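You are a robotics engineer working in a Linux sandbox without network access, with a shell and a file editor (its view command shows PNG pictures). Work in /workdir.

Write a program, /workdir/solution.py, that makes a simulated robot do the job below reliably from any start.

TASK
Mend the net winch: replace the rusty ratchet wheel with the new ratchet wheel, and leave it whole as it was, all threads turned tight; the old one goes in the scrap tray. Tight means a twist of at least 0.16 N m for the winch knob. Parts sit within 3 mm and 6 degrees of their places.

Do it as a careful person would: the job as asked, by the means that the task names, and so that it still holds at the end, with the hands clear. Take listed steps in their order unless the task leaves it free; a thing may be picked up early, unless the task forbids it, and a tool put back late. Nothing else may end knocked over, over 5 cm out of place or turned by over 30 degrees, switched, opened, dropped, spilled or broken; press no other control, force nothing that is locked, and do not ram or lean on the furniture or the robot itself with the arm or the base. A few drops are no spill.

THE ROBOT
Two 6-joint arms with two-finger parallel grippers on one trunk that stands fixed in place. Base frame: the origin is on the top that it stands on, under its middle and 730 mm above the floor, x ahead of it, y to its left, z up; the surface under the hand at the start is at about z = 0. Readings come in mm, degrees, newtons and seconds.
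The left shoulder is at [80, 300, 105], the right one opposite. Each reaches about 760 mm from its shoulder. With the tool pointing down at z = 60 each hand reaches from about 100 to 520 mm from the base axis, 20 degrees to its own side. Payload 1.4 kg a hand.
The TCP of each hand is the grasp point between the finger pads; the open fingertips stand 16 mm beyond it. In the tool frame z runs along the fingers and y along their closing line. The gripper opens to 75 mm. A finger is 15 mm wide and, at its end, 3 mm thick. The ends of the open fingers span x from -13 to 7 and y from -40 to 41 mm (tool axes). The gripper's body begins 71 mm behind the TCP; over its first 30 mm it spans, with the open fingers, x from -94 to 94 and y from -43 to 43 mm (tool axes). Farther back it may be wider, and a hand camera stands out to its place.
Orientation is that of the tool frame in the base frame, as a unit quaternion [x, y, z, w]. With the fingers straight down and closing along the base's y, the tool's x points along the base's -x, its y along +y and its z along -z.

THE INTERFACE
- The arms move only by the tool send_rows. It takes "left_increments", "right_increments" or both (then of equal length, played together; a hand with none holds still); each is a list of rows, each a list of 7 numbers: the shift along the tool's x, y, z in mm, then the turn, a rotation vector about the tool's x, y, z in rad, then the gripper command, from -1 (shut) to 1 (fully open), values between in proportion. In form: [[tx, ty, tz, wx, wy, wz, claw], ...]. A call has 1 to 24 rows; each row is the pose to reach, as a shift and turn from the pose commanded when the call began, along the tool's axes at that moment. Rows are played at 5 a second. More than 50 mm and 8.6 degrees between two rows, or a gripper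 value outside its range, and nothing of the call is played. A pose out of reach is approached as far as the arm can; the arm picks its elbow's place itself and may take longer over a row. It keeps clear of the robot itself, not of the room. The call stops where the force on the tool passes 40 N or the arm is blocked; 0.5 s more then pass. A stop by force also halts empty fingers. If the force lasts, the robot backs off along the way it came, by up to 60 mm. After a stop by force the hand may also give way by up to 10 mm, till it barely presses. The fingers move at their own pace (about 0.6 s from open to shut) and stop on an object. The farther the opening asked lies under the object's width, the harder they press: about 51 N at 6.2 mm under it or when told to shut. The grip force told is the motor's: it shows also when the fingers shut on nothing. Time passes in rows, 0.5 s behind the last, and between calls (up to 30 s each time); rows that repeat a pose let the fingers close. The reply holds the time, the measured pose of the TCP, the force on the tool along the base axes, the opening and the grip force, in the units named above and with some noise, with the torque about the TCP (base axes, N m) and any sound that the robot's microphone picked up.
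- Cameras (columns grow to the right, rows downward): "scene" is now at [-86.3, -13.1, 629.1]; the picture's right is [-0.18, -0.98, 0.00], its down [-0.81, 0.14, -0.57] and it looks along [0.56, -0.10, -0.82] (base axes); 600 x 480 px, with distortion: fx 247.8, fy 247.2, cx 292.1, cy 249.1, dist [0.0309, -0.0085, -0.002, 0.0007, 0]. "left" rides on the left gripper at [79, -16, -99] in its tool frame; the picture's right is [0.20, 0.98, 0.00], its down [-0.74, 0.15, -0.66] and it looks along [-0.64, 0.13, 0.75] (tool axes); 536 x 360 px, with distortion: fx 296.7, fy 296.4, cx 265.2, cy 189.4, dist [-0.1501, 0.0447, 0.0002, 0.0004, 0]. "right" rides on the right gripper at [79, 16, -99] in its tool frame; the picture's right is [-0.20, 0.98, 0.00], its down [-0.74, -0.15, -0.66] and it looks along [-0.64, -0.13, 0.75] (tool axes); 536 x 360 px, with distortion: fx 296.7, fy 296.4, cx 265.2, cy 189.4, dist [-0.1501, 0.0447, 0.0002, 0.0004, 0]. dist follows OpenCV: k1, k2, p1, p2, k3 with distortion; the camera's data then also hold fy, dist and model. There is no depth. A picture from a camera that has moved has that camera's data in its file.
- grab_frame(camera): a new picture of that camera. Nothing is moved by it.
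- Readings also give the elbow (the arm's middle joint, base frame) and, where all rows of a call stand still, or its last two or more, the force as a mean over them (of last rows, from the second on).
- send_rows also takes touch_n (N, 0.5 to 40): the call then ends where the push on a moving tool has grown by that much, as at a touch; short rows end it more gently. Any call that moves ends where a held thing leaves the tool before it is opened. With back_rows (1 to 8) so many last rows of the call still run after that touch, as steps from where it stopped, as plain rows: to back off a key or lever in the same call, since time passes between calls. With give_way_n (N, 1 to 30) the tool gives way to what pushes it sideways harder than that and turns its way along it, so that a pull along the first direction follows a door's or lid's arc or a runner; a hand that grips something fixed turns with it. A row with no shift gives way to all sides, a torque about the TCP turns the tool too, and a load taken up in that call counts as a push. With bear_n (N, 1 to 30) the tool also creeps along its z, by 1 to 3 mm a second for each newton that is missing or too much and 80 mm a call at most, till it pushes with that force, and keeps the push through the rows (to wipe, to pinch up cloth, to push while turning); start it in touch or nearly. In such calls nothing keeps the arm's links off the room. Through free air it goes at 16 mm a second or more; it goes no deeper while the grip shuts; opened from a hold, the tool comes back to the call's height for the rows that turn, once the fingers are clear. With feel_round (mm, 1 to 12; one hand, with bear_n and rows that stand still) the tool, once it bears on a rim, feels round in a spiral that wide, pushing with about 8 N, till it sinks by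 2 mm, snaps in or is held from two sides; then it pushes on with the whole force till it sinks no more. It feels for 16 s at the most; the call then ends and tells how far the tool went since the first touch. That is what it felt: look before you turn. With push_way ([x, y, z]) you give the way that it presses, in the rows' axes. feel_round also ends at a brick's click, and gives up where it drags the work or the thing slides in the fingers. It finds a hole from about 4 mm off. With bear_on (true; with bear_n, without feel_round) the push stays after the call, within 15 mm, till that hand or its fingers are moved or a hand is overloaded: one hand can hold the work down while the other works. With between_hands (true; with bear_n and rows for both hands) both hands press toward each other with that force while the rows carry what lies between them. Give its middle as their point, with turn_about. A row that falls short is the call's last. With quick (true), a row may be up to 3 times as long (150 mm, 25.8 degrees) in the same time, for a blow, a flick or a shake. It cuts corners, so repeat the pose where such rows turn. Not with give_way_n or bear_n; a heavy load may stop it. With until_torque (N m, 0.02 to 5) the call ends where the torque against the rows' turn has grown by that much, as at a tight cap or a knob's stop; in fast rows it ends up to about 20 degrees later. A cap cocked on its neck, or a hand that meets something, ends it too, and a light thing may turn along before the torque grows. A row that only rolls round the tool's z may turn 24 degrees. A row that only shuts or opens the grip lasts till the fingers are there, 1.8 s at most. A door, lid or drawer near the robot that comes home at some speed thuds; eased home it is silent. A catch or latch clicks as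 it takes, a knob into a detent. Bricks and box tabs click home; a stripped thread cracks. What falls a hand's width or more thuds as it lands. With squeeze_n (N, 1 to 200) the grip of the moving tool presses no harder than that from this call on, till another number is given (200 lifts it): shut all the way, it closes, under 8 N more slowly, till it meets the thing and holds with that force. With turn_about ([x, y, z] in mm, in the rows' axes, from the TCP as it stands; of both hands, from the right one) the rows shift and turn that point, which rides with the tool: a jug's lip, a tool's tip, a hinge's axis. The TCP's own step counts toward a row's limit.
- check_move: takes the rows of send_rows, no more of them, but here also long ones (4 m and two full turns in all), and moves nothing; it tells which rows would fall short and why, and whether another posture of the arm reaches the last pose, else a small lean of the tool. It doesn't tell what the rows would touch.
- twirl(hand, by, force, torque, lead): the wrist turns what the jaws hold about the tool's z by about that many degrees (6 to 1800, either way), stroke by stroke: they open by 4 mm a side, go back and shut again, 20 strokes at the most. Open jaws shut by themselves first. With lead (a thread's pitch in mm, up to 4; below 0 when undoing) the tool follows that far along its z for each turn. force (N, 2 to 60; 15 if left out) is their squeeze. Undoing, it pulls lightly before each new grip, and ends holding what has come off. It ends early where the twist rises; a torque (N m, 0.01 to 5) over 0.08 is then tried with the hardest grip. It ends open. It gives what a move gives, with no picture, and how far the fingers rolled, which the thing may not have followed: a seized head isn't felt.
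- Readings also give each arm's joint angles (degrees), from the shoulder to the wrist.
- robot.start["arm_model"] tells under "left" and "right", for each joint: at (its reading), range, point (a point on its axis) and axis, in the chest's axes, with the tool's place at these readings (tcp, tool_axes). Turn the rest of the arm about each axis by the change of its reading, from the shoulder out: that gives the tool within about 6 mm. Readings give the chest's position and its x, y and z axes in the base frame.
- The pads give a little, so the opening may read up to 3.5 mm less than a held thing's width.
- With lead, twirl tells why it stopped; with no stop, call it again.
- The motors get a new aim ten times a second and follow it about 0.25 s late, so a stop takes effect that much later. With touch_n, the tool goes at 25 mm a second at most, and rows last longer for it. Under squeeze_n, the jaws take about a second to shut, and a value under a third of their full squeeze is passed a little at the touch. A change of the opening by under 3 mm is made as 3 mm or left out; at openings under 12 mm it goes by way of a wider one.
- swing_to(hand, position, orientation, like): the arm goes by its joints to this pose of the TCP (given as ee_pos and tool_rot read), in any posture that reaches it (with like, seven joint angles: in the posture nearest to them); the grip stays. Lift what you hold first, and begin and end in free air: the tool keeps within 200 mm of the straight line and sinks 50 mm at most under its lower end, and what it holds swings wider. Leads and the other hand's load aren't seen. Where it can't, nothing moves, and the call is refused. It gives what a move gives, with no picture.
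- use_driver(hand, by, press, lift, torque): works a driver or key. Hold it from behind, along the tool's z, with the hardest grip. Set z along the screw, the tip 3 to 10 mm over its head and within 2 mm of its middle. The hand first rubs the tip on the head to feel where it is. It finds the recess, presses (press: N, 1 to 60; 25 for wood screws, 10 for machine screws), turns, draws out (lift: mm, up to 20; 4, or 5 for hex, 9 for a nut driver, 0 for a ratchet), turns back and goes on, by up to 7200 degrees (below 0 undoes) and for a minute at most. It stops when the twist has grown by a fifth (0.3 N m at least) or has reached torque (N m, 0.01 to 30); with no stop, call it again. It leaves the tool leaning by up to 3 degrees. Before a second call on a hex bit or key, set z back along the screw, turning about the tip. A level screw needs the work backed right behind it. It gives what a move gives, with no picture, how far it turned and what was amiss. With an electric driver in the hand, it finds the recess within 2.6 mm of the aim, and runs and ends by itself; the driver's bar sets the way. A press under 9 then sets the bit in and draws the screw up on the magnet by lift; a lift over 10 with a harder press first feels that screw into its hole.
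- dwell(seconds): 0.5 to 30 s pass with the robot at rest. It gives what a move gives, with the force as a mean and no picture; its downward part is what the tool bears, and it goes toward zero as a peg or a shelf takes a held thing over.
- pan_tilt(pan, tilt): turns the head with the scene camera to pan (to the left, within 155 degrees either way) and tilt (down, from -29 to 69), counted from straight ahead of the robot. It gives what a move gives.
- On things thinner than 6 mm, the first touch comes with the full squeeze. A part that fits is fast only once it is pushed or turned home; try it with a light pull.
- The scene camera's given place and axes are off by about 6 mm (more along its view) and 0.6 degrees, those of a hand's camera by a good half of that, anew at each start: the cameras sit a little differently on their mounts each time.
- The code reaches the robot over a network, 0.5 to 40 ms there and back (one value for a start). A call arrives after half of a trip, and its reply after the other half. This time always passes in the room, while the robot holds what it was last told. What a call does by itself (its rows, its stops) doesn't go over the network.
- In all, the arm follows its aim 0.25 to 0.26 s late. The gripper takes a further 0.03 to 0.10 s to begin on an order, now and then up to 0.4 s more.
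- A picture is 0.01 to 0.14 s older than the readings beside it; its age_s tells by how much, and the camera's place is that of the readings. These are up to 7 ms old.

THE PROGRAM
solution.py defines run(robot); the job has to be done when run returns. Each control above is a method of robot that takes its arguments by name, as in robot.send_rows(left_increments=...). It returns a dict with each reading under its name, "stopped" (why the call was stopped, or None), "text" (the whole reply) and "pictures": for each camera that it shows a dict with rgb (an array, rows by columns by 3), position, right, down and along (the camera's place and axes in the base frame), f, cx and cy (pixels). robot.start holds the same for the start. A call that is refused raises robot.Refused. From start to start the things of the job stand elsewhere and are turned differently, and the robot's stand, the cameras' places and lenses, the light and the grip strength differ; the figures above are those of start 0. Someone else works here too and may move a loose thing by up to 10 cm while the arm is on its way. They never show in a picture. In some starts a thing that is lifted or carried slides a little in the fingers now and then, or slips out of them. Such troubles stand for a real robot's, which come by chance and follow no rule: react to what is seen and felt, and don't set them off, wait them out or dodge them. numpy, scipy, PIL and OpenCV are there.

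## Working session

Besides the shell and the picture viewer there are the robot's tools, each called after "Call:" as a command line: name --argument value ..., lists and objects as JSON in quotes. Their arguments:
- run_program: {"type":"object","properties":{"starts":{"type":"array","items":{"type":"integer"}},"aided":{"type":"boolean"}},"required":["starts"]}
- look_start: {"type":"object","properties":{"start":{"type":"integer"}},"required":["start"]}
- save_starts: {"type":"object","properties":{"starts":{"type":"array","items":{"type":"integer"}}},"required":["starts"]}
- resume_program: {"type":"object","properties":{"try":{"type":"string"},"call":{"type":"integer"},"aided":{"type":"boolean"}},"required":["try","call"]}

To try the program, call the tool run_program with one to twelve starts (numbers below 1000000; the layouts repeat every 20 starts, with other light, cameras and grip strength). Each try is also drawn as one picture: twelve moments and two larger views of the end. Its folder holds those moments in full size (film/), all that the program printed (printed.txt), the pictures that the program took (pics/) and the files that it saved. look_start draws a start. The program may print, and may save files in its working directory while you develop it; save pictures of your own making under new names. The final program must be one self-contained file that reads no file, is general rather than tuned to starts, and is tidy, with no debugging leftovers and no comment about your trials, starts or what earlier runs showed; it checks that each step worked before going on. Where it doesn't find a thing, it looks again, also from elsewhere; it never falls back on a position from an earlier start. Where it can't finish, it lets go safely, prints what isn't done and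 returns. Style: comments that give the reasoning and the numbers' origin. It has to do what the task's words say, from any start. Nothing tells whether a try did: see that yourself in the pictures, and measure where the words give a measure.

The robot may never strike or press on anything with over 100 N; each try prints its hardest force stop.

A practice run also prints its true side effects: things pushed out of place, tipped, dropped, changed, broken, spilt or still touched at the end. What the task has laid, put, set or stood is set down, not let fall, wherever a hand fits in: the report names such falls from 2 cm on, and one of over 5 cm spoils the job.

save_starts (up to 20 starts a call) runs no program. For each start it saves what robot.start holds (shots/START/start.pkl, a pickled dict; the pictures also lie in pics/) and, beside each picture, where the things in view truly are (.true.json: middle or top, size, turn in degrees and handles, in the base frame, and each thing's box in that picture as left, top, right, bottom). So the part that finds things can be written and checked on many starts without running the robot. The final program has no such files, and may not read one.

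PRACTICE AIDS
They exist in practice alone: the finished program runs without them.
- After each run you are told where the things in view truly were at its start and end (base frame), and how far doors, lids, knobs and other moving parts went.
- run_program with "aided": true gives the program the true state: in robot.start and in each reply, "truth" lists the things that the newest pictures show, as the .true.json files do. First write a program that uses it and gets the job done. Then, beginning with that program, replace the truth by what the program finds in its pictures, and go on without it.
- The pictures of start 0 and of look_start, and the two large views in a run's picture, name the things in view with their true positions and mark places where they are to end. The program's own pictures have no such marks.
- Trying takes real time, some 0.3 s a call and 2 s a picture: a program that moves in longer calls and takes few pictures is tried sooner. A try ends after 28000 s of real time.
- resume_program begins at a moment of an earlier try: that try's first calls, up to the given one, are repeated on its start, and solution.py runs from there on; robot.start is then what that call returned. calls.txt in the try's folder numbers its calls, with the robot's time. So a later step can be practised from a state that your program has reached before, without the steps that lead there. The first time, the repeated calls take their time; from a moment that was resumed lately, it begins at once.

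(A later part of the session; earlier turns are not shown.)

```bash
cd /workdir && cat src/1_head.py src/3_shapes.py src/6_plan.py
```

```text
"""Mend the net winch: swap the rusty ratchet wheel for the new one.

The winch is a stack on an upright shaft: ratchet wheel, drum, crank, knob. The knob is unscrewed and
put aside, the drum is lifted off with the crank riding on it, the wheels are swapped, and all goes
back in reverse. The bores have 0.6 mm of play and the arms' readings are several millimetres off, so
models of the parts are fitted to the hand cameras' pictures before each grasp and each fit.
Lengths are in mm, angles in degrees, forces in N.
"""
from contextlib import suppress
from itertools import islice, product

import cv2
import numpy as np
from scipy.linalg import block_diag
from scipy.spatial import ConvexHull
from scipy.spatial.distance import cdist
from scipy.spatial.transform import Rotation

UP = np.array([0.0, 0.0, 1.0])


class Trouble(Exception):
    """A step did not work; the text says which."""


class Slipped(Trouble):
    """A part has left the fingers."""


class NoWay(Trouble):
    """No hand can get where it should; nothing has been touched."""


def unit(v):
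    return v / np.maximum(np.linalg.norm(v, axis=-1, keepdims=True), 1e-9)


def rotvec(w):
    return Rotation.from_rotvec(w).as_matrix()


def logrot(R):
    return Rotation.from_matrix(R).as_rotvec()


def rz(degrees):
    c, s = np.cos(np.radians(degrees)), np.sin(np.radians(degrees))
    return np.array([[c, -s, 0], [s, c, 0], [0, 0, 1]])


def ahead(degrees):
    return rz(degrees)[:, 0]


def heading(v):
    return np.degrees(np.arctan2(v[1], v[0]))


def wrap(degrees, period=360.0):
    return (degrees + period / 2) % period - period / 2


def lean_of(R):
    """Degrees by which a part's axis is off the vertical."""
    return np.degrees(np.arccos(np.clip(R[2, 2], -1, 1)))


def apart(a, b):
    """Level distance between points."""
    return np.linalg.norm((a - b)[..., :2], axis=-1)


def close(a, b, mm):
    """Whether two poses (place, axes) differ by less than that, and by less than 10 degrees."""
    return np.linalg.norm(a[0] - b[0]) < mm and np.linalg.norm(logrot(a[1] @ b[1].T)) < np.radians(10)


def grid(*axes):
    return np.array(np.meshgrid(*axes)).reshape(len(axes), -1).T


def square(reach, step):
    """Level shifts on a grid round zero."""
    axis = np.arange(-(reach // step), reach // step + 1) * step
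    return grid(axis, axis, [0.0])


def doubt(mm, degrees):
    """Covariance of a pose from the expected size of its errors, single numbers or one per axis."""
    return np.diag(np.r_[np.ones(3) * mm, np.ones(3) * np.radians(degrees)] ** 2)


class Pose:
    """A place and axes, in the base frame or riding on another pose."""

    def __init__(self, p=(0, 0, 0), R=np.eye(3), parent=None):
        self.p, self.R, self.parent = np.array(p, float), np.array(R, float), parent

    def world(self):
        if self.parent is None:
            return self.p, self.R
        p, R = self.parent.world()
        return p + R @ self.p, R @ self.R

    def chain(self):
        return [self] + (self.parent.chain() if self.parent else [])

    def ride_on(self, parent):
        """Change the parent and stay in place."""
        p, R = self.world()
        origin, axes = parent.world() if parent else (np.zeros(3), np.eye(3))
        self.p, self.R, self.parent = (p - origin) @ axes, axes.T @ R, parent


# ---------------------------------------------------------------- the things of the job

# All sizes were measured by fitting these shapes to pictures from several sides.
BOARD_TOP, PLATE_TOP, TRAY_FLOOR = 11.0, 26.4, 4.0
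SHOULDER, SHAFT_TOP = 115.0, 131.0  # the shaft is threaded between these heights
TIP = np.array([0.5, 0.0, 16.0])  # between the fingertips, in the tool frame
WRIST = np.array([-44.0, 0.0, -166.0])  # where the axes of the last two joints meet


def rect(x0, x1, y0, y1):
    return [(x0, y0), (x1, y0), (x1, y1), (x0, y1)]


def plate_shape():
    """Origin under the shaft, x towards the pawl: plate, feet, screws, pawl and shaft."""
    pawl = [(52.5, -35.4), (65.5, -36.4), (66.7, 1.4), (59.5, 12.8)]
    return [Prism(rect(-60, 100, -50, 50), 21, PLATE_TOP, 'blue', fillet=1.5, rims=(0, 1)),
            *[Prism(rect(-58, 98, y - 6, y + 6), BOARD_TOP, 21, 'blue', weight=0) for y in (-42, 42)],
            *[Round(4.7, PLATE_TOP, 27.3, 'screw', (x, y), rims=(0, 1)) for x in (-50, 90) for y in (-40, 40)],
            Prism(pawl, 40.5, 40.8, 'bright', weight=0.5, rims=(0, 1)),
            Round(5.0, PLATE_TOP, SHAFT_TOP, 'steel')]


def tray_shape():
    corners = [rz(90 * k) @ ((half - 11) * np.array([1, 1, 0]) + 11 * ahead(a)) + z * UP
               for half, z in ((61.2, 0), (62.5, 28)) for k in range(4) for a in (0, 30, 60, 90)]
    return [Hull(corners, 'red', hollow=True)]


def wheel_shape(disc, hub):
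    """Sixteen saw teeth, the square hub and the dark mouths of its bore."""
    teeth = [r * ahead(22.5 * k + 1.2)[:2] for k in range(16) for r in (34.5, 40.0)]
    return [Prism(teeth, 0, 6, disc), Prism(rect(-10.5, 10.5, -10.5, 10.5), 6, 20.8, hub),
            Round(5.6, 20.8, 20.9, 'black', rims=(0, 1)), Round(5.6, -0.1, 0, 'black', rims=(1, 0))]


def drum_shape():
    return [Round(27.5, 0, 6, 'black'), Round(26.85, 6, 49.7, 'strap', rims=(1, 0)), Round(27.5, 49.7, 54.4, 'black')]


def crank_shape():
    arm = [(20, -9), *[(83.5, 0) + 9 * ahead(a)[:2] for a in range(-90, 91, 30)], (20, 9)]
    return [Round(22.9, 0, 20, 'steel'), Prism(arm, 0, 4.6, 'steel'),
            Round(5.5, 4.6, 29.4, 'red', (83.5, 0), 10.6, rims=(1, 0)),
            Round(10.6, 29.4, 41.4, 'red', (83.5, 0), 9.05, rims=(0, 1))]


def knob_shape():
    return [Round(17.45, 1.2, 13.9, 'black'), Round(6.8, 13.9, 14.1, 'brass', rims=(0, 1))]


# Sections of the two finger wedges: tool z, then x of the near and far side, y of the inner and outer.
FINGERS = (((16.0, 7.0, -5.0, -0.6, 2.9), (-8.6, 7.1, -25.9, 0.9, 7.0),
            (-52.3, 7.4, -62.9, 3.5, 25.4), (-61, 7.4, -70.3, 4.0, 25.8)),
           ((16.8, 5.9, -6.5, 0.1, 3.4), (-5.7, 5.6, -24.6, 0.4, 7.0),
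            (-46.9, 4.9, -57.9, 1.0, 24.0), (-61, 4.7, -69.2, 1.2, 24.7)))


def hand_shape(opening, mirror):
    """Body and motor, which only hide things, and the fingers; the left hand mirrors the right."""
    solids = [Prism(rect(-94, 12, -50, 50), -85, -61, 'finger', weight=0),
              Round(36, -190, -85, 'finger', WRIST[:2], weight=0)]
    for sections, way in zip(FINGERS, (mirror, -mirror)):
        rings = [[(x, way * (opening / 2 + y), z) for x in (near, far) for y in (inner, outer)]
                 for z, near, far, inner, outer in sections]
        solids += [Hull(rings[0] + rings[1], 'finger'), Hull(rings[1] + rings[2] + rings[3], 'finger')]
    return solids


def hand_balls(opening, mirror):
    """Balls (x, y, z, radius) that wrap the fingers, the body, the motor and the camera."""
    finger = [(0, 1, 11, 8), (-7, 3, -5, 16), (-18, 7, -28, 25),
              (-10, 12, -58, 24), (-42, 12, -52, 26), (-72, 12, -60, 28)]
    return np.array([*[(x, side * (opening / 2 + y), z, r) for side in (-1, 1) for x, y, z, r in finger],
                     *grid((-72, -15), (-22, 22), [-80], [32]),
                     (-44, 0, -125, 38), (-44, 0, -175, 40), (86, 16 * mirror, -104, 30)])


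class Part(Body):
    """A thing that can be moved, with what the job needs to know of it.

    seat: height of its foot on the shaft.   bore: height of its bore's mouth above its foot.
    width: across the grip.   low: height of the fingers' lowest corner above its foot.
    depth: how far above the fingertips the pads should bear.   tilts: of the tool, best first.
    period: the turn after which it looks the same, 0 if it is round.
    weight, centre: what the arm has to carry, and where; measured from the arm's sag.
    """

    def __init__(self, name, solids, radius, period, seat=0.0, bore=0.0, width=0.0, low=0.0, depth=0.0, tilts=(),
                 weight=0.0, centre=(0, 0, 0)):
        super().__init__(solids, Pose(), name)
        self.radius, self.period, self.seat, self.bore = radius, period, seat, bore
        self.width, self.low, self.depth, self.tilts = width, low, depth, tilts
        self.weight, self.centre = weight, np.array(centre, float)
        self.place = None  # None while not found, else 'winch', 'hand' or 'loose'
        self.fallen = False  # till it is taken up again, a part that fell may lean on something or lie upturned
        # Points on its edges as seen from above, for keeping clear of it.
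        self.points = np.vstack([e[0] for s in solids for e in s.edges(np.array([1.0, 2.0, 5000.0]), 14)])
        self.height = self.points[:, 2].max()

    def upturned(self):
        return self.place == 'loose' and self.pose.R[2, 2] < 0

    def leans(self):
        return self.fallen and 3 < lean_of(self.pose.R) < 177

    def cloud(self):
        p, R = self.pose.world()
        return self.points @ R.T + p


# ---------------------------------------------------------------- choosing grips, places and ways

FREE_AT = 124.0  # height of the knob's foot where its thread ends; above that it only rests on the shaft
CLEAR = SHAFT_TOP + 12  # a part whose foot is this high is off the shaft, for all errors of the arm


class Room:
    """The free space of one hand as things stand. Every point of a thing counts as the top of a column."""

    def __init__(self, bench, hand, ignore=(), alone=False):
        self.hand, self.board = hand, bench.board
        carried, other = bench.riding(hand.tool), bench.other(hand)
        bases = [h.kin.points[0] * [1, 1, 0] + 35 * ahead(a) + 130 * UP for h in bench.hands for a in range(0, 360, 20)]
        self.tops = np.vstack([part.cloud() for part in bench.known() if part not in (*carried, *ignore)] + bases)
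        self.arm = None if alone else other.balls(other.q)
        self.load = np.zeros((0, 4))
        for part in carried:
            p, R = part.pose.world()
            foot = np.vstack([part.points[::2] * [1, 1, 0], 0 * UP]) @ R.T + p
            self.load = np.vstack([self.load, np.c_[(foot - hand.tool.p) @ hand.tool.R, np.full(len(foot), 3.0)]])

    def clearance(self, q):
        centres, radii = self.hand.balls(q, self.load)
        z = centres[:, 2]
        gap = np.hypot(cdist(centres[:, :2], self.tops[:, :2]), np.maximum(z[:, None] - self.tops[:, 2], 0)).min(1)
        # The leaflet leans back from 30 mm behind the board. The board's height is sure, so it gets 12 mm credit.
        behind = ((centres - self.board.at()) @ self.board.pose.R)[:, 0]
        wall = 650 - np.abs(centres - self.board.at())[:, 1]  # a wall may be that near beside the board's middle
        gap = np.minimum.reduce([gap, 180 + z / 4 - behind, wall, z - BOARD_TOP + 12])
        if self.arm:
            gap = np.minimum(gap, (cdist(centres, self.arm[0]) - self.arm[1]).min(1) - 10)
        return (gap - radii).min()

    def admits(self, tip, R, gap=4.0, margin=5.0):
        """Whether a pose is in reach and that far from everything."""
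        q = self.hand.solve(tip, R, margin=margin)
        return q is not None and self.clearance(q) >= gap

    def detours(self, q):
        """That posture, and others above, behind and beside it, turned towards an easy one if need be."""
        hand = self.hand
        p, R, _ = hand.true_pose(q)
        tip, found = p + R @ TIP, [q]
        bearing = hand.bearing(tip)
        # Heading straight out is easiest on the joints; only an empty hand may change its tilt.
        easy = rz(wrap(bearing + 90 - heading(R[:, 1]))) @ R if hand.load else pointing(bearing, 42)
        steps = (40, 0), (90, 0), (145, 0), (15, 70), (50, 70), (110, 70), (30, 140), (-60, 90)
        vias = [tip + up * UP - back * ahead(bearing) for up, back in steps] + [tip - 60 * R[:, 2]]
        for via in vias + [tip + 10 * UP + 130 * ahead(bearing + side) for side in (-90, 90)]:
            if via[2] < 240 and hand.distance(via) > 130:
                postures = (hand.solve(via, R @ rotvec(share * logrot(R.T @ easy)), q) for share in (0, 0.3, 0.6, 1))
                found += islice((posture for posture in postures if posture is not None), 1)
        return found

    def rows_between(self, a, b):
        """Rows that the step between two postures takes, at 200 mm and 38 degrees a second."""
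        mm, degrees = self.hand.kin.step(a, b)
        return max(mm / 40, degrees / 7.5, np.abs(b - a).max() / 14)

    def way_to(self, goal, onward=()):
        """The shortest joint path by such detours that keeps 20 mm from everything, less near its ends; or None.

        The robot must also allow the postures that are to follow.
        """
        hand, start = self.hand, self.hand.q
        ends = [(hand.kin.forward(q)[0], self.clearance(q)) for q in (start, goal)]

        def free(q):
            p = hand.kin.forward(q)[0]
            return self.clearance(q) >= min(20, *[gap - 3 + 0.1 * np.linalg.norm(p - end) for end, gap in ends])

        lasts = self.detours(goal)
        routes = [(start, a, b, goal) for a in self.detours(start) for b in lasts]
        timed = [([self.rows_between(a, b) for a, b in zip(route, route[1:])], route) for route in routes]
        refusals = 0
        for rows, route in sorted(timed, key=lambda t: sum(t[0])):
            fine = [q for n, a, b in zip(rows, route, route[1:]) if n > 1e-6
                    for q in np.linspace(a, b, 2 * int(n + 1) + 1)[1:]]  # two postures a row
            if refusals < 6 and all(map(free, fine)):
                if hand.allows([*fine[1::2], goal], onward):
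                    return fine[1::2] or [goal]
                refusals += 1
        return None


class Grip:
    """A way to hold a part: the hand, the tool's heading from the part's yaw, the tool's tilt, and the
    height that the arm must have to spare above the shaft, in case the part slides down in the fingers."""

    def __init__(self, hand, part, offset, tilt, spare=6.0):
        self.hand, self.part, self.offset, self.tilt, self.spare = hand, part, offset, tilt, spare
        # From this far back the fingertips are above the part, wherever someone may have pushed it.
        self.standoff = 110 if part.place == 'loose' and part.weight > 3 else 65 if part.period else 40

    def pose(self, foot, yaw, back=0.0):
        """Fingertip place and tool axes for the part standing there, or so far back along the fingers."""
        t, R = np.radians(self.tilt), pointing(yaw + self.offset, self.tilt)
        height = self.part.low + 6.5 * abs(np.sin(t))  # the fingertips are 13 mm wide
        return foot + height * UP + self.part.depth * np.tan(t) * ahead(yaw + self.offset) - back * R[:, 2], R

    def on_part(self, back=0.0):
        """The same for the part just as it stands or leans."""
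        (p, axes), (tip, R) = self.part.pose.world(), self.pose(0 * UP, 0, back)
        return p + axes @ tip, axes @ R

    def natural(self, p):
        """The part's yaw at which the tool heads straight away from its shoulder."""
        return self.hand.bearing(p) - self.offset

    def reaches(self, p):
        return self.hand.solve(*self.pose(p, self.natural(p))) is not None

    def yaw_on_top(self, shaft, yaw):
        """The yaw nearest to the seat's at which the arm can hold the part above the shaft, or None."""
        if self.hand.solve(*self.pose(shaft + (self.part.seat + 25) * UP, yaw), margin=5) is not None:
            for share in (0, 0.35, 0.7, 1):
                top = yaw + share * wrap(self.natural(shaft) - yaw)
                if self.hand.solve(*self.pose(shaft + (CLEAR + self.spare) * UP, top)) is not None:
                    return top
        return None

    def swing(self, room, shaft):
        """For the knob: how far the hand can turn it to either side of its natural yaw; 0 if under 65 degrees."""
        for half in (100, 90, 80, 72, 65):
            if all(room.admits(*self.pose(shaft + (FREE_AT + 1) * UP, self.natural(shaft) + side * half), margin=3)
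                   for side in (-1, 1)):
                return half
        return 0


class Pinch(Grip):
    """A hold on the faces of an upturned wheel, whose disc is wider than the jaws. The tool leans sideways, so that
    one fingertip slides along the ground under the rim; the sign of the tilt tells which."""

    def pose(self, foot, yaw, back=0.0):
        # With the jaws 36 mm open, the lower pad then meets the rim 18 mm from its tip and the upper one clears it.
        R = pointing(yaw + self.offset, abs(self.tilt)) @ rz(90 * np.sign(self.tilt))
        return foot + 15 * UP - 11 * ahead(yaw + self.offset) - back * R[:, 2], R

    def on_part(self, back=0.0):
        (p, axes), (tip, R) = self.part.pose.world(), self.pose(-self.part.height * UP, 0, back)
        axes = axes * [1, -1, -1]
        return p + axes @ tip, axes @ R


class Planner:
    def __init__(self, bench):
        self.bench = bench
        self.setbacks = []  # the grips that have failed at the present step: others get their turn

    def at_winch(self, hand):
        """The room for work on the winch: the grips are made to pass its parts, and the other hand makes way."""
        return Room(self.bench, hand, self.bench.riding(self.bench.plate.pose), alone=True)

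    def stroke(self, grip):
        """Half the turn of a stroke on the knob; a grip that just had its 65 degrees surely has 55."""
        return max(grip.swing(self.at_winch(grip.hand), self.bench.plate.at()), 55)

    def seat_yaws(self, grip):
        """The part's yaw in its seat and above the shaft, if that grip can put it on or take it off; or None."""
        part, plate, room = grip.part, self.bench.plate, self.at_winch(grip.hand)
        shaft, natural = plate.at(), grip.natural(plate.at())
        if not part.period:
            yaws = [natural] * bool(grip.swing(room, shaft))
        elif part.place == 'winch':
            yaws = [part.yaw()]
        else:
            yaws = sorted(plate.yaw() + np.arange(0, 360, part.period), key=lambda yaw: abs(wrap(yaw - natural)))[:2]
        for yaw in yaws:
            top = grip.yaw_on_top(shaft, yaw)
            backs = 0, grip.standoff if part.place == 'winch' else 40
            if top is not None and all(room.admits(*grip.pose(shaft + part.seat * UP, yaw, back), margin=3)
                                       for back in backs):
                return yaw, top
        return None

    def grips(self, part, goal):
        """The grips that can take the part from where it is to the winch, the tray or aside; the easiest first."""
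        bench, foot, options = self.bench, part.at(), []
        end = (bench.tray if goal == 'tray' else bench.plate).at()
        # Only to shift it, a flat part may be taken more steeply: close to the shoulder, or behind the winch.
        shifting = 'winch' not in (part.place, goal) and part is not bench.drum
        kind, period, tilts = Grip, part.period, (*part.tilts, 10, 0, -12, -24) if shifting else part.tilts
        if part.upturned():
            kind, period, tilts, goal = Pinch, 0, (45, -45), 'aside'
        for hand in bench.hands:
            straight, far = hand.bearing(foot) - part.yaw(), hand.distance(foot) + hand.distance(end)
            # Wheels by the flats of the hub; the drum with the crank pointing out between the fingers.
            offsets = {90: np.arange(0, 360, 90), 360: np.arange(-36, 37, 12), 0: straight + np.arange(-105, 106, 15)}
            for offset in offsets[period]:
                for rank, tilt in enumerate(tilts):
                    cost = abs(wrap(offset - straight)) / 40 + rank / 2 + far / 100
                    cost += period == 360 and abs(offset) > 30
                    cost += sum(2 + 4 * ((g.offset, g.tilt) == (offset, tilt)) for g in self.setbacks if g.hand is hand)
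                    if abs(wrap(offset - straight)) < 115:
                        options.append((cost, kind(hand, part, offset, tilt, spare=20)))
                        options.append((cost + 1.5, kind(hand, part, offset, tilt)))
        # The balls round the hand are some 5 mm too big: in the last resort that slack is used.
        for gap, (_, grip) in product((4, -2) if goal != 'winch' else (4,), sorted(options, key=lambda o: o[0])):
            hand = grip.hand
            if 'winch' in (part.place, goal) and self.seat_yaws(grip) is None:
                continue
            if goal == 'tray' and not grip.reaches(end + 60 * UP):
                continue
            room, (tip, R) = Room(bench, hand, bench.riding(part.pose), alone=True), grip.on_part()
            poses = *map(grip.on_part, np.linspace(grip.standoff, 0, 3)), (tip + 30 * UP, R)
            if part.place == 'winch' or all(room.admits(*pose, gap) for pose in poses):
                yield grip

    def stands(self, grip, places):
        """Those of the places, each with a yaw, at which the hand can set its load down, let go and come back."""
        hand, room, empty = grip.hand, *(Room(self.bench, grip.hand, alone=True) for _ in range(2))
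        empty.load = empty.load[:0]
        options = [(k + turn ** 2 / 150, k, turn) for k in range(len(places)) for turn in range(-90, 91, 30)]
        for _, k, turn in sorted(options):
            yaw = grip.natural(places[k]) + turn
            tip, R = hand.carrying_to(places[k], yaw)
            if (all(room.admits(tip + up * UP, R, gap=7) for up in (0, 45))
                    and all(empty.admits(tip - back * R[:, 2], R, gap=7) for back in (0, 60))):
                yield places[k], yaw

    def free_places(self, grip):
        """Places on the board for a part, best first: far from all else, and out of the hands' ways to the winch."""
        bench, shaft = self.bench, self.bench.plate.at()
        places = square(320, 20) @ bench.board.pose.R.T + bench.board.at() + BOARD_TOP * UP
        places = places[bench.inset(places) > grip.part.radius + 12]
        gap = cdist(places[:, :2], Room(bench, grip.hand).tops[:, :2]).min(1) - grip.part.radius
        ways = [(hand, shaft) for hand in bench.hands] + [(bench.hands[0], bench.tray.at())]
        lanes = np.vstack([np.linspace(hand.kin.points[0], p, 25) for hand, p in ways])
        lane = cdist(places[:, :2], lanes[:, :2]).min(1)
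        cost = (apart(places, grip.part.at()) + 2 * np.abs(grip.hand.distance(places) - 350)
                + 4 * np.maximum(90 - gap, 0) + 4 * np.maximum(140 - lane, 0))
        if grip.part is bench.knob:
            cost += 4 * np.maximum(150 - apart(places, shaft + [100, -15, 0]), 0)  # behind the winch no hand fits in
            if bench.old.place == 'winch':
                cost += 3 * np.maximum(places[:, 1] - shaft[1], 0)  # the left side is kept for the drum
        free = (places[k] for k in np.argsort(cost) if gap[k] > 30 and not bench.in_tray(places[k]))
        return list(islice((p for p in free if grip.reaches(p + 60 * UP)), 40))
```

```bash
cd /workdir && sed -n 1,330p src/7_job.py
```

```text
# ---------------------------------------------------------------- the job

PITCH = 1.5  # of the knob's thread, from how the knob rises in the pictures
TIGHT = 0.3  # N m to aim for: about what the knob takes to undo, and safely over the 0.16 asked
ASKEW = 2.0  # the 6 degrees allowed, less 3 for the play of a square in its socket and 1 for a picture's error


class Job:
    def __init__(self, robot):
        self.bench = Bench(robot)
        self.planner, self.grip = Planner(self.bench), None

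    # ------------------------------------------------------------ getting about

    def travel(self, hand, tip, R, onward=()):
        """Go round all things to a pose, if the robot allows it and the poses that are to follow."""
        goals = [hand.solve(*pose, margin=1) for pose in ((tip, R), *onward)]
        for _ in range(3):
            path = None if any(q is None for q in goals) else Room(self.bench, hand).way_to(goals[0], goals[1:])
            if path is None:
                raise NoWay(f'the {hand.side} hand has no free way to {np.round(tip)}')
            arrived = hand.follow(path)
            hand.check_hold()
            if arrived:
                return
        raise Trouble(f'the {hand.side} hand keeps being stopped on its way')

    def travel_to_any(self, hand, poses):
        """Go to the first of the poses that is 25 mm from everything and has a way; False if there is none."""
        room = Room(self.bench, hand)
        for tip, R in poses:
            if room.admits(tip, R, gap=25):
                if close((hand.tip(), hand.tool.R), (tip, R), 15):
                    return True
                with suppress(NoWay):
                    self.travel(hand, tip, R)
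                    return True
        return False

    def retire(self, hand):
        """Draw a hand back and outward, where it is out of the other's way and hides little of the board."""
        foot, yaws = hand.kin.points[0] * [1, 1, 0], hand.mirror * np.array([-25, -12, 0, -40])
        poses = [(foot + out * ahead(yaw) + 160 * UP, pointing(yaw, 15)) for out in (240, 280) for yaw in yaws]
        if not self.travel_to_any(hand, poses):
            raise Trouble(f'the {hand.side} hand cannot draw back')

    def watch(self, hand, p, distance=150):
        """Bring an empty hand to where its camera sees a point from the side, and across the other's view."""
        other, bearing, options = self.bench.other(hand), hand.bearing(p), []
        across = heading(other.tool.R[:, 1]) if other.load else bearing
        for turn in (0, -20, 20, -40, 40, -60, 60):
            # A steep tool sees the point from 60 mm nearer, which helps close to the shoulder.
            for further, tilt in ((0, 25), (35, 25), (70, 25), (-60, 5)):
                cost = abs(turn) + abs(further) + max(abs(wrap(bearing + turn - across, 180)) - 35, 0) * 2
                tip = p * [1, 1, 0] - (distance + further) * ahead(bearing + turn) + 150 * UP
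                if hand.distance(tip) > 140:
                    options.append((cost, (tip, pointing(bearing + turn, tilt))))
        return self.travel_to_any(hand, [pose for _, pose in sorted(options, key=lambda option: option[0])])

    def watcher(self, p, distance):
        """The nearest empty hand that can watch a point, brought there; or None."""
        for hand in sorted(self.bench.hands, key=lambda hand: hand.distance(p)):
            if hand.load is None:
                self.retire(self.bench.other(hand))
                if self.watch(hand, p, distance):
                    return hand
        return None

    def get_bearings(self, hand):
        """Before a hand first comes near anything, it learns from the winch how its readings err."""
        plate = self.bench.plate
        for distance in (150, 170, 130, 190):
            if hand.looks or self.watch(hand, plate.at(), distance) and plate in self.bench.look(hand):
                return
            self.find(plate)
        raise Trouble(f'the {hand.side} hand does not see the winch')

    def find(self, part, not_at=()):
        """Look for a loose part all over the bench: from above with the arms drawn back, then from the hands."""
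        bench, last = self.bench, part.at()
        for hand in bench.hands:
            self.retire(hand)
        if bench.spot(bench.overview(), part, not_at):
            return
        for p in [last, *(bench.board.at() + grid((-70, 70), (-220, 0, 220), [0]) @ bench.board.pose.R.T)]:
            bench.stand(part, p, part.yaw())
            hand = self.watcher(p, 90)
            if hand and part in bench.look(hand, seek=part):
                return
        part.place = None
        raise Trouble(f'the {part.name} is nowhere to be seen')

    # ------------------------------------------------------------ taking and setting down

    def reach_for(self, part, goal):
        """Bring a hand close before a part, for the best grip that the robot has a way to."""
        for grip in self.planner.grips(part, goal):
            self.retire(self.bench.other(grip.hand))
            self.get_bearings(grip.hand)
            before, *onward = map(grip.on_part, np.linspace(grip.standoff, 0, 5))
            with suppress(NoWay):
                self.travel(grip.hand, *before, onward)
                self.grip = grip
                return grip
        raise NoWay(f'no hand can take the {part.name} where it is')

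    def approach(self, part, goal):
        """Reach for a part, choosing the grip anew till a look from close by bears it out."""
        bench, not_at = self.bench, []
        for _ in range(8):
            if part.place is None:
                self.find(part, not_at)
            grip = self.reach_for(part, goal)
            before = part.pose.world()
            if part not in bench.look(grip.hand, seek=part):
                if part.place == 'winch':
                    raise Slipped(f'the {part.name} is not to be seen on the winch')
                not_at, part.place = [*not_at, before[0]], None
            elif close(part.pose.world(), before, 20):
                return grip
        raise Trouble(f'the {part.name} cannot be approached')

    def take(self, part, goal):
        """Grip a part where it stands; returns the grip once the fingers' opening shows that they hold it."""
        for _ in range(5):
            grip = self.approach(part, goal)
            hand, before = grip.hand, part.pose.world()
            hand.move(grip.on_part(back=35 if part.period else 20), pace=18)
            if part in self.bench.look(hand, seek=part) and close(part.pose.world(), before, 8):
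                if part.upturned():
                    self.turn_over(grip)
                    continue
                if hand.move(grip.on_part(), pace=12) and hand.settle(*grip.on_part()):
                    hand.shut()
                    if abs(hand.opening - part.width) < 3:
                        return grip
                self.planner.setbacks.append(grip)
            self.let_go(hand)
        raise Trouble(f'the fingers do not get hold of the {part.name}')

    def hold(self, grip):
        """Note that the part now goes with the hand: the pads have centred it and squared it up."""
        hand, part = grip.hand, grip.part
        part.pose.ride_on(hand.tool)
        part.pose.p[1], part.pose.R = 0, pointing(grip.offset, grip.tilt).T
        part.place, part.fallen, hand.load, hand.span = 'hand', False, part, part.width

    def turn_over(self, pinch):
        """Right an upturned wheel: pinch its rim, roll the hand by half a turn, and lay the wheel down again."""
        hand, wheel, side = pinch.hand, pinch.part, np.sign(pinch.tilt)

        def shifted(pose, on, up):
            return pose[0] + on * ahead(heading(pose[1][:, 2])) + up * UP, pose[1]

        # As the pads close on the 6 mm disc, it swings up about its far edge: its rim goes 13 mm on and 32 mm up.
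        pose, hand.claw = pinch.on_part(), claw_for(36)
        hand.move(shifted(pose, -14, -3), shifted(pose, 0, -3), pace=5, free=False)
        hand.hinge(*shifted(pose, 13, 32), openings=(21, 0))
        hand.move(shifted(pose, 13, 60), pace=12)
        wheel.pose.p, wheel.pose.R = TIP + [0, 3 * side, 22], rotvec([side * np.pi / 2, 0, 0])
        wheel.pose.parent, wheel.place, hand.load, hand.span = hand.tool, 'hand', wheel, 6
        hand.check_hold()
        rolled, room = Pinch(hand, wheel, 0, -pinch.tilt), Room(self.bench, hand)
        for turn, p in product((0, -30, 30), self.planner.free_places(rolled)):
            pose = rolled.pose(p, rolled.natural(p) + turn)
            if room.admits(*shifted(pose, 13, 55), gap=12) and room.admits(*shifted(pose, -45, 32)):
                with suppress(NoWay):
                    self.travel(hand, *shifted(pose, 13, 55), onward=[pose, shifted(pose, -30, 0)])
                    break
        else:
            raise Trouble(f'there is no room to turn the {wheel.name} over')
        hand.move(shifted(pose, 13, 32), pace=7, free=False)
        hand.hinge(*pose, openings=(4, 22))
        hand.load = None
        self.bench.stand(wheel, p, 0)
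        hand.move(shifted(pose, -30, 0), pace=5, free=False)
        self.let_go(hand)

    def let_go(self, hand):
        """Open the fingers without letting the arm spring, and draw them back."""
        part, hand.load = hand.load, None
        if part:
            part.pose.ride_on(None)
            part.place = 'loose'
        hand.release()
        tip, R = hand.tip(), hand.tool.R
        for back in (60, 45, 30, 20, 12):
            if hand.solve(tip - back * R[:, 2], R, hand.q, margin=0.5) is not None:
                hand.move((tip - back * R[:, 2], R), pace=20)
                return

    def lower(self, hand, p, yaw):
        """Lower the load till its foot rests at about p, and return its height."""
        for deeper in (8, 16):  # aiming 8 mm deeper presses with some 3 to 8 N
            hand.move(hand.carrying_to(p - deeper * UP, yaw), pace=7, free=False)
            hand.check_hold()
            if hand.load.at()[2] > p[2] - deeper + 4:
                break
        return hand.load.at()[2]

    def bring_over(self, grip, places, height):
        """Carry the load to that height over the first place where it can be stood; returns the place and yaw."""
        hand = grip.hand
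        for p, yaw in islice(self.planner.stands(grip, places), 15):
            with suppress(NoWay):
                self.travel(hand, *hand.carrying_to(p + height * UP, yaw), onward=[hand.carrying_to(p, yaw)])
                return p, yaw
        raise Trouble(f'there is no room to set the {grip.part.name} down')

    def put_in_tray(self, grip):
        """Carry the load to the tray's floor, once a look from close by shows the tray there; returns its yaw."""
        bench, hand, tray = self.bench, grip.hand, self.bench.tray
        for _ in range(5):
            p, yaw = self.bring_over(grip, [tray.at() + TRAY_FLOOR * UP], 45)
            if tray not in bench.look(hand, seek=tray):
                self.find(tray)
            elif apart(tray.at(), p) < 30:
                p = tray.at() + TRAY_FLOOR * UP
                hand.move(hand.carrying_to(p + 32 * UP, yaw))
                hand.move(hand.carrying_to(p - 2 * UP, yaw), pace=7, free=False)  # a firm press shifts the light tray
                return yaw
        raise Trouble('the tray cannot be approached')

    def set_down(self, grip, goal):
        """Carry the load to the tray or to a free place on the board, and stand it there."""
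        bench, hand, part = self.bench, grip.hand, grip.part
        if goal == 'tray':
            yaw = self.put_in_tray(grip)
        else:
            p, yaw = self.bring_over(grip, self.planner.free_places(grip), 20)
            self.lower(hand, p, yaw)
        p = part.at()
        self.let_go(hand)
        bench.stand(part, p, yaw)
        if part not in bench.look(hand, seek=part) or goal == 'tray' and not bench.in_tray(part.at()):
            part.fallen = True
            raise Slipped(f'the {part.name} does not stand where it was put')

    # ------------------------------------------------------------ off the shaft and onto it

    def draw_off(self, grip, yaw, top):
        """Slide the held part up the shaft, and go on only when the picture shows it clear of it."""
        hand, part, shaft = grip.hand, grip.part, self.bench.plate.at()
        z = part.at()[2]
        stops = [(z + 25, yaw), (z + 70, top), (CLEAR, top)] if abs(top - yaw) > 1 else [(CLEAR, top)]
        hand.move(*[hand.carrying_to(shaft + z * UP, yaw) for z, yaw in stops], pace=12, free=False)
        for _ in range(4):
            hand.check_hold()
            if part not in self.bench.look(hand):
                raise Trouble(f'the {part.name} is not to be seen in the hand')
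            if part.at()[2] - part.radius * np.sin(np.radians(lean_of(part.pose.world()[1]))) > SHAFT_TOP + 6:
                return
            self.raise_load(hand, CLEAR + 4)
        raise Trouble(f'the {part.name} does not come off the shaft')

    def raise_load(self, hand, z):
        """Lift the load upright to that height; at the end of the arm's reach, leaning the tool outward gains more."""
        p = np.r_[hand.load.at()[:2], z]
        tip, R = hand.carrying_to(p, hand.load.yaw())
        for lean in (0, 4, 8, 12):
            turn = rotvec(np.radians(lean) * np.cross(ahead(hand.bearing(p)), UP))
            pose = p + turn @ (tip - p) + hand.load.radius * np.sin(np.radians(lean)) * UP, turn @ R
            if hand.solve(*pose, hand.q, margin=1) is not None:
                return hand.move(pose, pace=8, free=False)
        raise Trouble(f'the {hand.side} hand cannot lift the {hand.load.name} any higher')

    def off_centre(self, part):
        """Level step from the mouth of a held part's bore to the shaft's axis."""
        p, R = part.pose.world()
        return (self.bench.plate.at() - p - part.bore * R[:, 2]) * [1, 1, 0]

    def thread_on(self, grip, yaw):
        """Bring the held part's bore over the shaft by sight, and feel it in."""
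        bench, hand, part = self.bench, grip.hand, grip.part
        other, touch = bench.other(hand), SHAFT_TOP - part.bore
        # The knob only goes as far as its thread; the others may catch again on the shoulder below that.
        deep = FREE_AT + 4 if part is bench.knob else SHOULDER - part.bore - 7

        def pose(z, aside=0.0):
            return hand.carrying_to(bench.plate.at() + z * UP + aside, yaw)

        def look():
            hand.check_hold()
            for distance in (None, 120, 180, 150):
                if distance is None or self.watch(other, bench.plate.at(), distance):
                    if {bench.plate, part} <= bench.look(hand, other):
                        return
            raise Trouble(f'the {part.name} and the shaft are not both to be seen')

        def rub():
            """Press lightly and go round in a widening spiral; True once the part sinks."""
            look()
            z = part.at()[2]
            spiral = [pose(z - 8, (0.3 + 0.8 * t) * ahead(360 * t)) for t in np.linspace(0, 3, 37)]
            for first in range(0, 36, 12):
                hand.move(*spiral[first:first + 13], free=False)
                if part.at()[2] < max(z - 3, deep):
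                    return True
            return False

        self.travel(hand, *pose(CLEAR + 4))
        self.watch(other, bench.plate.at())
        look()
        for _ in range(6):
            if np.linalg.norm(self.off_centre(part)) > 3:
                hand.move(pose(max(part.at()[2], touch + 5)), pace=8)
            hand.move(pose(touch + 3), pace=5)
            look()
            for _ in range(4):
                if np.linalg.norm(self.off_centre(part)) > 0.35:
                    hand.nudge(*pose(min(part.at()[2], touch + 3)), part.pose.p + part.bore * part.pose.R[:, 2], 0.4)
            # Steps of 12 mm press with 7 N at the most, too little to tilt the part in the fingers.
            while (z := part.at()[2]) > deep:
                hand.move(pose(z - 12), pace=3, free=False)
                hand.check_hold()
                if part.at()[2] > max(z - 4, deep) and not rub():
                    break
            else:
                return self.retire(other)
            hand.move(pose(touch + 6), free=False)
        raise Trouble(f'the {part.name} does not go on the shaft')

    def slide_home(self, grip, yaw):
        """Run a wheel or the drum down the shaft to its seat."""
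        bench, hand, part = self.bench, grip.hand, grip.part
        hand.move(hand.carrying_to(bench.plate.at() + (part.seat + 20) * UP, yaw), pace=8, free=False)
        hand.check_hold()
        bench.look(hand)
        fitting = yaw + wrap(bench.new.yaw() - yaw, 90) if part is bench.drum else yaw
        # The drum's square socket has 3 degrees of play on the hub; off by more, it stops 15 mm short.
```

```bash
cd /workdir && sed -n 330,625p src/7_job.py
```

```text
        # The drum's square socket has 3 degrees of play on the hub; off by more, it stops 15 mm short.
        seat = bench.plate.at() + part.seat * UP
        for turn in (0, 3, -3, 6, -6, 10, -10):
            hand.move(hand.carrying_to(seat + 19 * UP, fitting + turn), free=False)
            if self.lower(hand, seat, fitting + turn) < part.seat + 4:
                break
        else:
            raise Trouble(f'the {part.name} does not go down to its seat')
        yaw = part.yaw()
        self.let_go(hand)
        bench.seat(part, yaw - bench.plate.yaw())
        if part not in bench.look_at_turns(hand):
            raise Slipped(f'the {part.name} is not to be seen in its seat')
        self.square_up(part)

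    def in_line(self):
        """Whether wheel and crank, and so the round drum between them, sit square to the plate."""
        return abs(self.bench.askew().mean()) < ASKEW

    def square_up(self, part):
        """Turn the wheel, or the drum and with it wheel and crank, till they are in line with the plate."""
        bench = self.bench
        for _ in range(5):
            if self.in_line():
                return
            grip = self.take(part, 'winch')
            turn = -bench.askew().mean()
            grip.hand.move(grip.pose(part.at(), part.yaw() + turn), pace=4, free=False)
            self.let_go(grip.hand)
            for each in bench.keyed():
                bench.seat(each, each.yaw() + turn - bench.plate.yaw())
            bench.look_at_turns(grip.hand)
        raise Trouble(f'the {part.name} stays askew')

    # ------------------------------------------------------------ the knob

    def turning(self, grip, start, end, z, rise=0.0, step=15.0, hop=0.0):
        """Joint path that turns the fingers about the shaft, between yaws counted from the natural one."""
        hand, shaft, path = grip.hand, self.bench.plate.at(), [grip.hand.q]
        for share in np.linspace(0, 1, int(abs(end - start) / step) + 2):
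            height = z + share * rise + hop * min(1, 5 * share, 5 * (1 - share))
            pose = grip.pose(shaft + height * UP, grip.natural(shaft) + start + share * (end - start))
            path.append(hand.solve(*pose, path[-1] if share else None, margin=0))
            if path[-1] is None:
                raise Trouble(f'the {hand.side} hand cannot turn the knob')
        return path[2:]

    def fingers_yaw(self, grip):
        return wrap(heading(grip.hand.tool.R[:, 1]) - 90 - grip.hand.bearing(self.bench.plate.at()))

    def regrip(self, grip, yaw):
        """Rows that open the fingers, swing them round the knob to that yaw, and shut them.

        The soft arm strays in a brisk swing, so the fingers go high and wide, lest they drag the crank along.
        """
        hand, wide, z = grip.hand, claw_for(62), self.bench.knob.at()[2] + 0.5
        aims = hand.lead(self.turning(grip, self.fingers_yaw(grip), yaw, z, step=20, hop=max(FREE_AT - z, 0)))
        return [hand.aim, *aims, aims[-1], aims[-1]], [wide] * (len(aims) + 2) + [claw_for(self.bench.knob.width - 7)]

    def stroke(self, grip, start, end, press=0.0):
        """Take a new grip on the knob at one yaw and turn it briskly to the other."""
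        hand, knob = grip.hand, self.bench.knob
        aims, claws = self.regrip(grip, start)
        z = knob.at()[2]
        rise = min(PITCH * (end - start) / 360, max(FREE_AT - z, 0))
        path = self.turning(grip, start, end, z, rise)
        turn = hand.lead(path, -press * UP, aims[-1]) + hand.lead(path[-1:], 0 * UP, path[-1])
        hand.send(aims + turn, claws + claws[-1:] * len(turn), quick=True)
        self.check_knob(hand)
        knob.pose.p = knob.pose.p + rise * UP

    def check_knob(self, hand):
        if abs(hand.opening - self.bench.knob.width) > 3:
            raise Slipped('the knob is not between the fingers')

    def knob_height(self, hand):
        if self.bench.knob not in self.bench.look(hand):
            raise Slipped('the knob is not to be seen on the shaft')
        return self.bench.knob.at()[2]

    def unscrew(self, grip):
        """Undo the knob till a light pull lifts it."""
        hand, knob, half = grip.hand, grip.part, self.planner.stroke(grip)
        hand.follow(self.turning(grip, self.fingers_yaw(grip), 45, knob.at()[2], step=6), free=False)
        for count in range(1, 30):
            # The last stroke ends at the natural yaw, where the arm has the height to lift the knob.
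            last = (FREE_AT - knob.at()[2]) * 360 / PITCH < half
            self.stroke(grip, -half, 0 if last else half)
            if count % 4 == 0:
                self.knob_height(hand)
            if last:
                # A pull of 4 N lifts a free knob by 9 mm and a held one by under 1 mm.
                tip, R = hand.tip(), hand.tool.R
                hand.move((tip + 10 * UP, R), pace=6, free=False)
                if hand.tip()[2] > tip[2] + 5:
                    knob.pose.p = knob.pose.p + (hand.tip()[2] - tip[2]) * UP
                    return
                hand.move((tip, R), free=False)
        raise Trouble('the knob does not come off its thread')

    def screw_on(self, grip):
        """Run the knob down its thread briskly to within a turn of the crank, then slowly till it is tight."""
        bench, hand, knob = self.bench, grip.hand, grip.part
        z, half = knob.at()[2], self.planner.stroke(grip)
        for count in range(1, 30):
            spare = (z - knob.seat - 0.8) * 360 / PITCH
            if spare < 60:
                break
            self.stroke(grip, half, half - min(2 * half, spare), press=3 * (z > FREE_AT - 1.5))
            z = knob.at()[2]
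            if count % 3 == 0 or z < knob.seat + 2:
                z = self.knob_height(hand)
        else:
            raise Trouble('the knob does not take the thread')
        if not self.in_line():
            self.let_go(hand)
            self.square_up(bench.drum)
            grip = self.take(knob, 'winch')
        self.tighten(grip)
        self.let_go(grip.hand)
        self.watch(grip.hand, bench.plate.at())
        if self.knob_height(grip.hand) > knob.seat + 1.5:
            raise Trouble('the knob jams before it is down')
        if np.abs(bench.askew()).max() > 5.5:
            raise Trouble('the crank has turned with the knob')

    def tighten(self, grip):
        """Turn the knob on in steps, ever smaller as its twist rises: by 0.013 N m a degree once it bears."""
        hand, knob, twists, rise = grip.hand, grip.part, [], 0.1
        half = self.planner.stroke(grip)
        for _ in range(8):
            hand.send(*self.regrip(grip, half), quick=True)
            yaw = half
            while yaw > 5 - half:
                step = min(14 if rise < 0.07 else 6 if rise < 0.15 else 2.5, yaw + half)
                hand.follow(self.turning(grip, yaw, yaw - step, knob.at()[2], step=7.5), free=False)
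                self.check_knob(hand)
                # What the wrist shows while the knob runs free is its own friction.
                twists.append(hand.torque[2])
                yaw, rise = yaw - step, twists[-1] - min(np.percentile(twists, 25), 0.2)
                if rise > TIGHT:
                    return
        raise Trouble('the knob does not get tight')

    # ------------------------------------------------------------ the whole job

    def take_off(self, grip):
        """Bring a part that the hand has gripped on the winch up and clear of the shaft."""
        part, shaft = grip.part, self.bench.plate.at()
        if part is self.bench.knob:
            self.unscrew(grip)
        yaw = part.yaw() if part.period else grip.natural(shaft)
        top = grip.yaw_on_top(shaft, yaw)
        self.hold(grip)
        self.draw_off(grip, yaw, grip.natural(shaft) if top is None else top)

    def put_on(self, grip):
        """Fit the part that the hand holds to the winch."""
        bench, hand, part = self.bench, grip.hand, grip.part
        yaws = self.planner.seat_yaws(grip) or self.planner.seat_yaws(Grip(hand, part, grip.offset, grip.tilt))
        if yaws is None:
            raise Trouble(f'the {part.name} cannot be brought to the shaft in this grip')
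        yaw, top = yaws
        self.thread_on(grip, top)
        if part is bench.knob:
            z = self.lower(hand, bench.plate.at() + FREE_AT * UP, top)
            self.let_go(hand)
            bench.seat(part, z=z)
            self.screw_on(self.take(part, 'winch'))  # the best grip for turning need not be the one for fetching
        else:
            self.slide_home(grip, yaw)

    def carry(self, part, goal):
        """Take a part from where it is to the winch, to the tray, or aside."""
        try:
            grip = self.take(part, goal)
        except NoWay:
            if part.place != 'loose' or goal == 'aside':
                raise
            self.carry(part, 'aside')  # to a handier place first
            grip = self.take(part, goal)
        if part.place == 'loose':
            yaw = part.yaw()
            self.hold(grip)
            grip.hand.move(grip.hand.carrying_to(part.at() + 25 * UP, yaw), pace=12)
            grip.hand.check_hold()
        elif goal != 'winch':
            self.take_off(grip)
        elif part is self.bench.knob:
            return self.screw_on(grip)
        else:
            yaw = part.yaw() + wrap(self.bench.plate.yaw() - part.yaw(), part.period)
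            self.hold(grip)
            return self.slide_home(grip, yaw)
        return self.put_on(grip) if goal == 'winch' else self.set_down(grip, goal)

    def free_hands(self):
        """Set down what a hand still holds, on the shaft if it is threaded on it, and draw back."""
        for hand in self.bench.hands:
            part, shaft = hand.load, self.bench.plate.at()
            try:
                hand.check_hold()
                if part and apart(part.at(), shaft) < 5 and part.at()[2] + part.bore < SHAFT_TOP - 3:
                    self.lower(hand, shaft + part.seat * UP, part.yaw())
                elif part:
                    if apart(part.at(), shaft) < 50 and part.at()[2] < CLEAR - 4:
                        self.raise_load(hand, CLEAR)
                    self.set_down(self.grip, 'aside')
            except Slipped:
                pass
            except Trouble:
                part.fallen = True
                self.sink(hand)
            if hand.claw < 1:
                self.let_go(hand)

    def sink(self, hand):
        """The last resort with a load: away from the shaft, then straight down till it bears on something."""
        part, shaft = hand.load, self.bench.plate.at()
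        try:
            if part and apart(part.at(), shaft) < 90 and part.at()[2] > SHAFT_TOP:
                hand.move((hand.tip() - 130 * ahead(hand.bearing(shaft)), hand.tool.R), pace=12, free=False)
            while part and part.at()[2] > 0:
                z = part.at()[2]
                hand.move((hand.tip() - 15 * UP, hand.tool.R), pace=8, free=False)
                if part.at()[2] > z - 7:
                    break
        except Trouble as trouble:
            print(f'The {part.name} cannot be set down properly: {trouble}')

    def locate(self, part):
        """After a mishap: see whether the part is on the shaft, or else where it stands."""
        bench, not_at = self.bench, []
        if apart(part.at(), bench.plate.at()) < 30:
            hand = self.watcher(bench.plate.at(), 150)
            if hand and bench.on_shaft(hand, part):
                return
        for _ in range(3):
            if part.place:
                bench.stand(part, part.at(), part.yaw())
                hand = self.watcher(part.at(), 90)
                if hand is None or part in bench.look(hand, seek=part):
                    return
                not_at.append(part.at())
            self.find(part, not_at)
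        raise Trouble(f'the {part.name} does not lie the right way up anywhere')

    def lies_at(self, part, goal):
        return part.place == 'loose' and (goal == 'aside' or goal == 'tray' and self.bench.in_tray(part.at()))

    def achieve(self, part, goal):
        """One step of the job, begun anew from where the part is after a slip or any other trouble."""
        self.planner.setbacks, self.grip = [], None
        for attempts_left in range(7, -1, -1):
            try:
                return self.carry(part, goal)
            except Trouble as trouble:
                if isinstance(trouble, NoWay) and self.lies_at(part, goal):
                    return None
                if not attempts_left:
                    raise
                print(f'Trying again: {trouble}')
                if self.grip and not isinstance(trouble, Slipped):
                    self.planner.setbacks.append(self.grip)
            self.free_hands()
            self.locate(part)
            if self.lies_at(part, goal) and not part.fallen:  # what fell there is still set down properly
                return None

    def work(self, to_do):
        bench = self.bench
        bench.survey()
        for part, goal in ((bench.knob, 'aside'), (bench.drum, 'aside'), (bench.old, 'tray'),
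                           (bench.new, 'winch'), (bench.drum, 'winch'), (bench.knob, 'winch')):
            self.achieve(part, goal)
            to_do.pop(0)


def run(robot):
    job = Job(robot)
    to_do = ['take the knob off', 'take the drum and crank off', 'put the rusty wheel in the tray',
             'fit the new wheel', 'put the drum and crank back', 'screw the knob on tight']
    try:
        job.work(to_do)
    except Exception as trouble:  # whatever has gone wrong, the hands must still let go safely
        print(f'Stopped: {trouble!r}')
    try:
        job.free_hands()
        for hand in job.bench.hands:
            job.retire(hand)
    except (Trouble, robot.Refused) as trouble:
        print(f'The hands are not clear: {trouble}')
    print('Not done: ' + ', '.join(to_do) if to_do else 'The winch is mended.')
```

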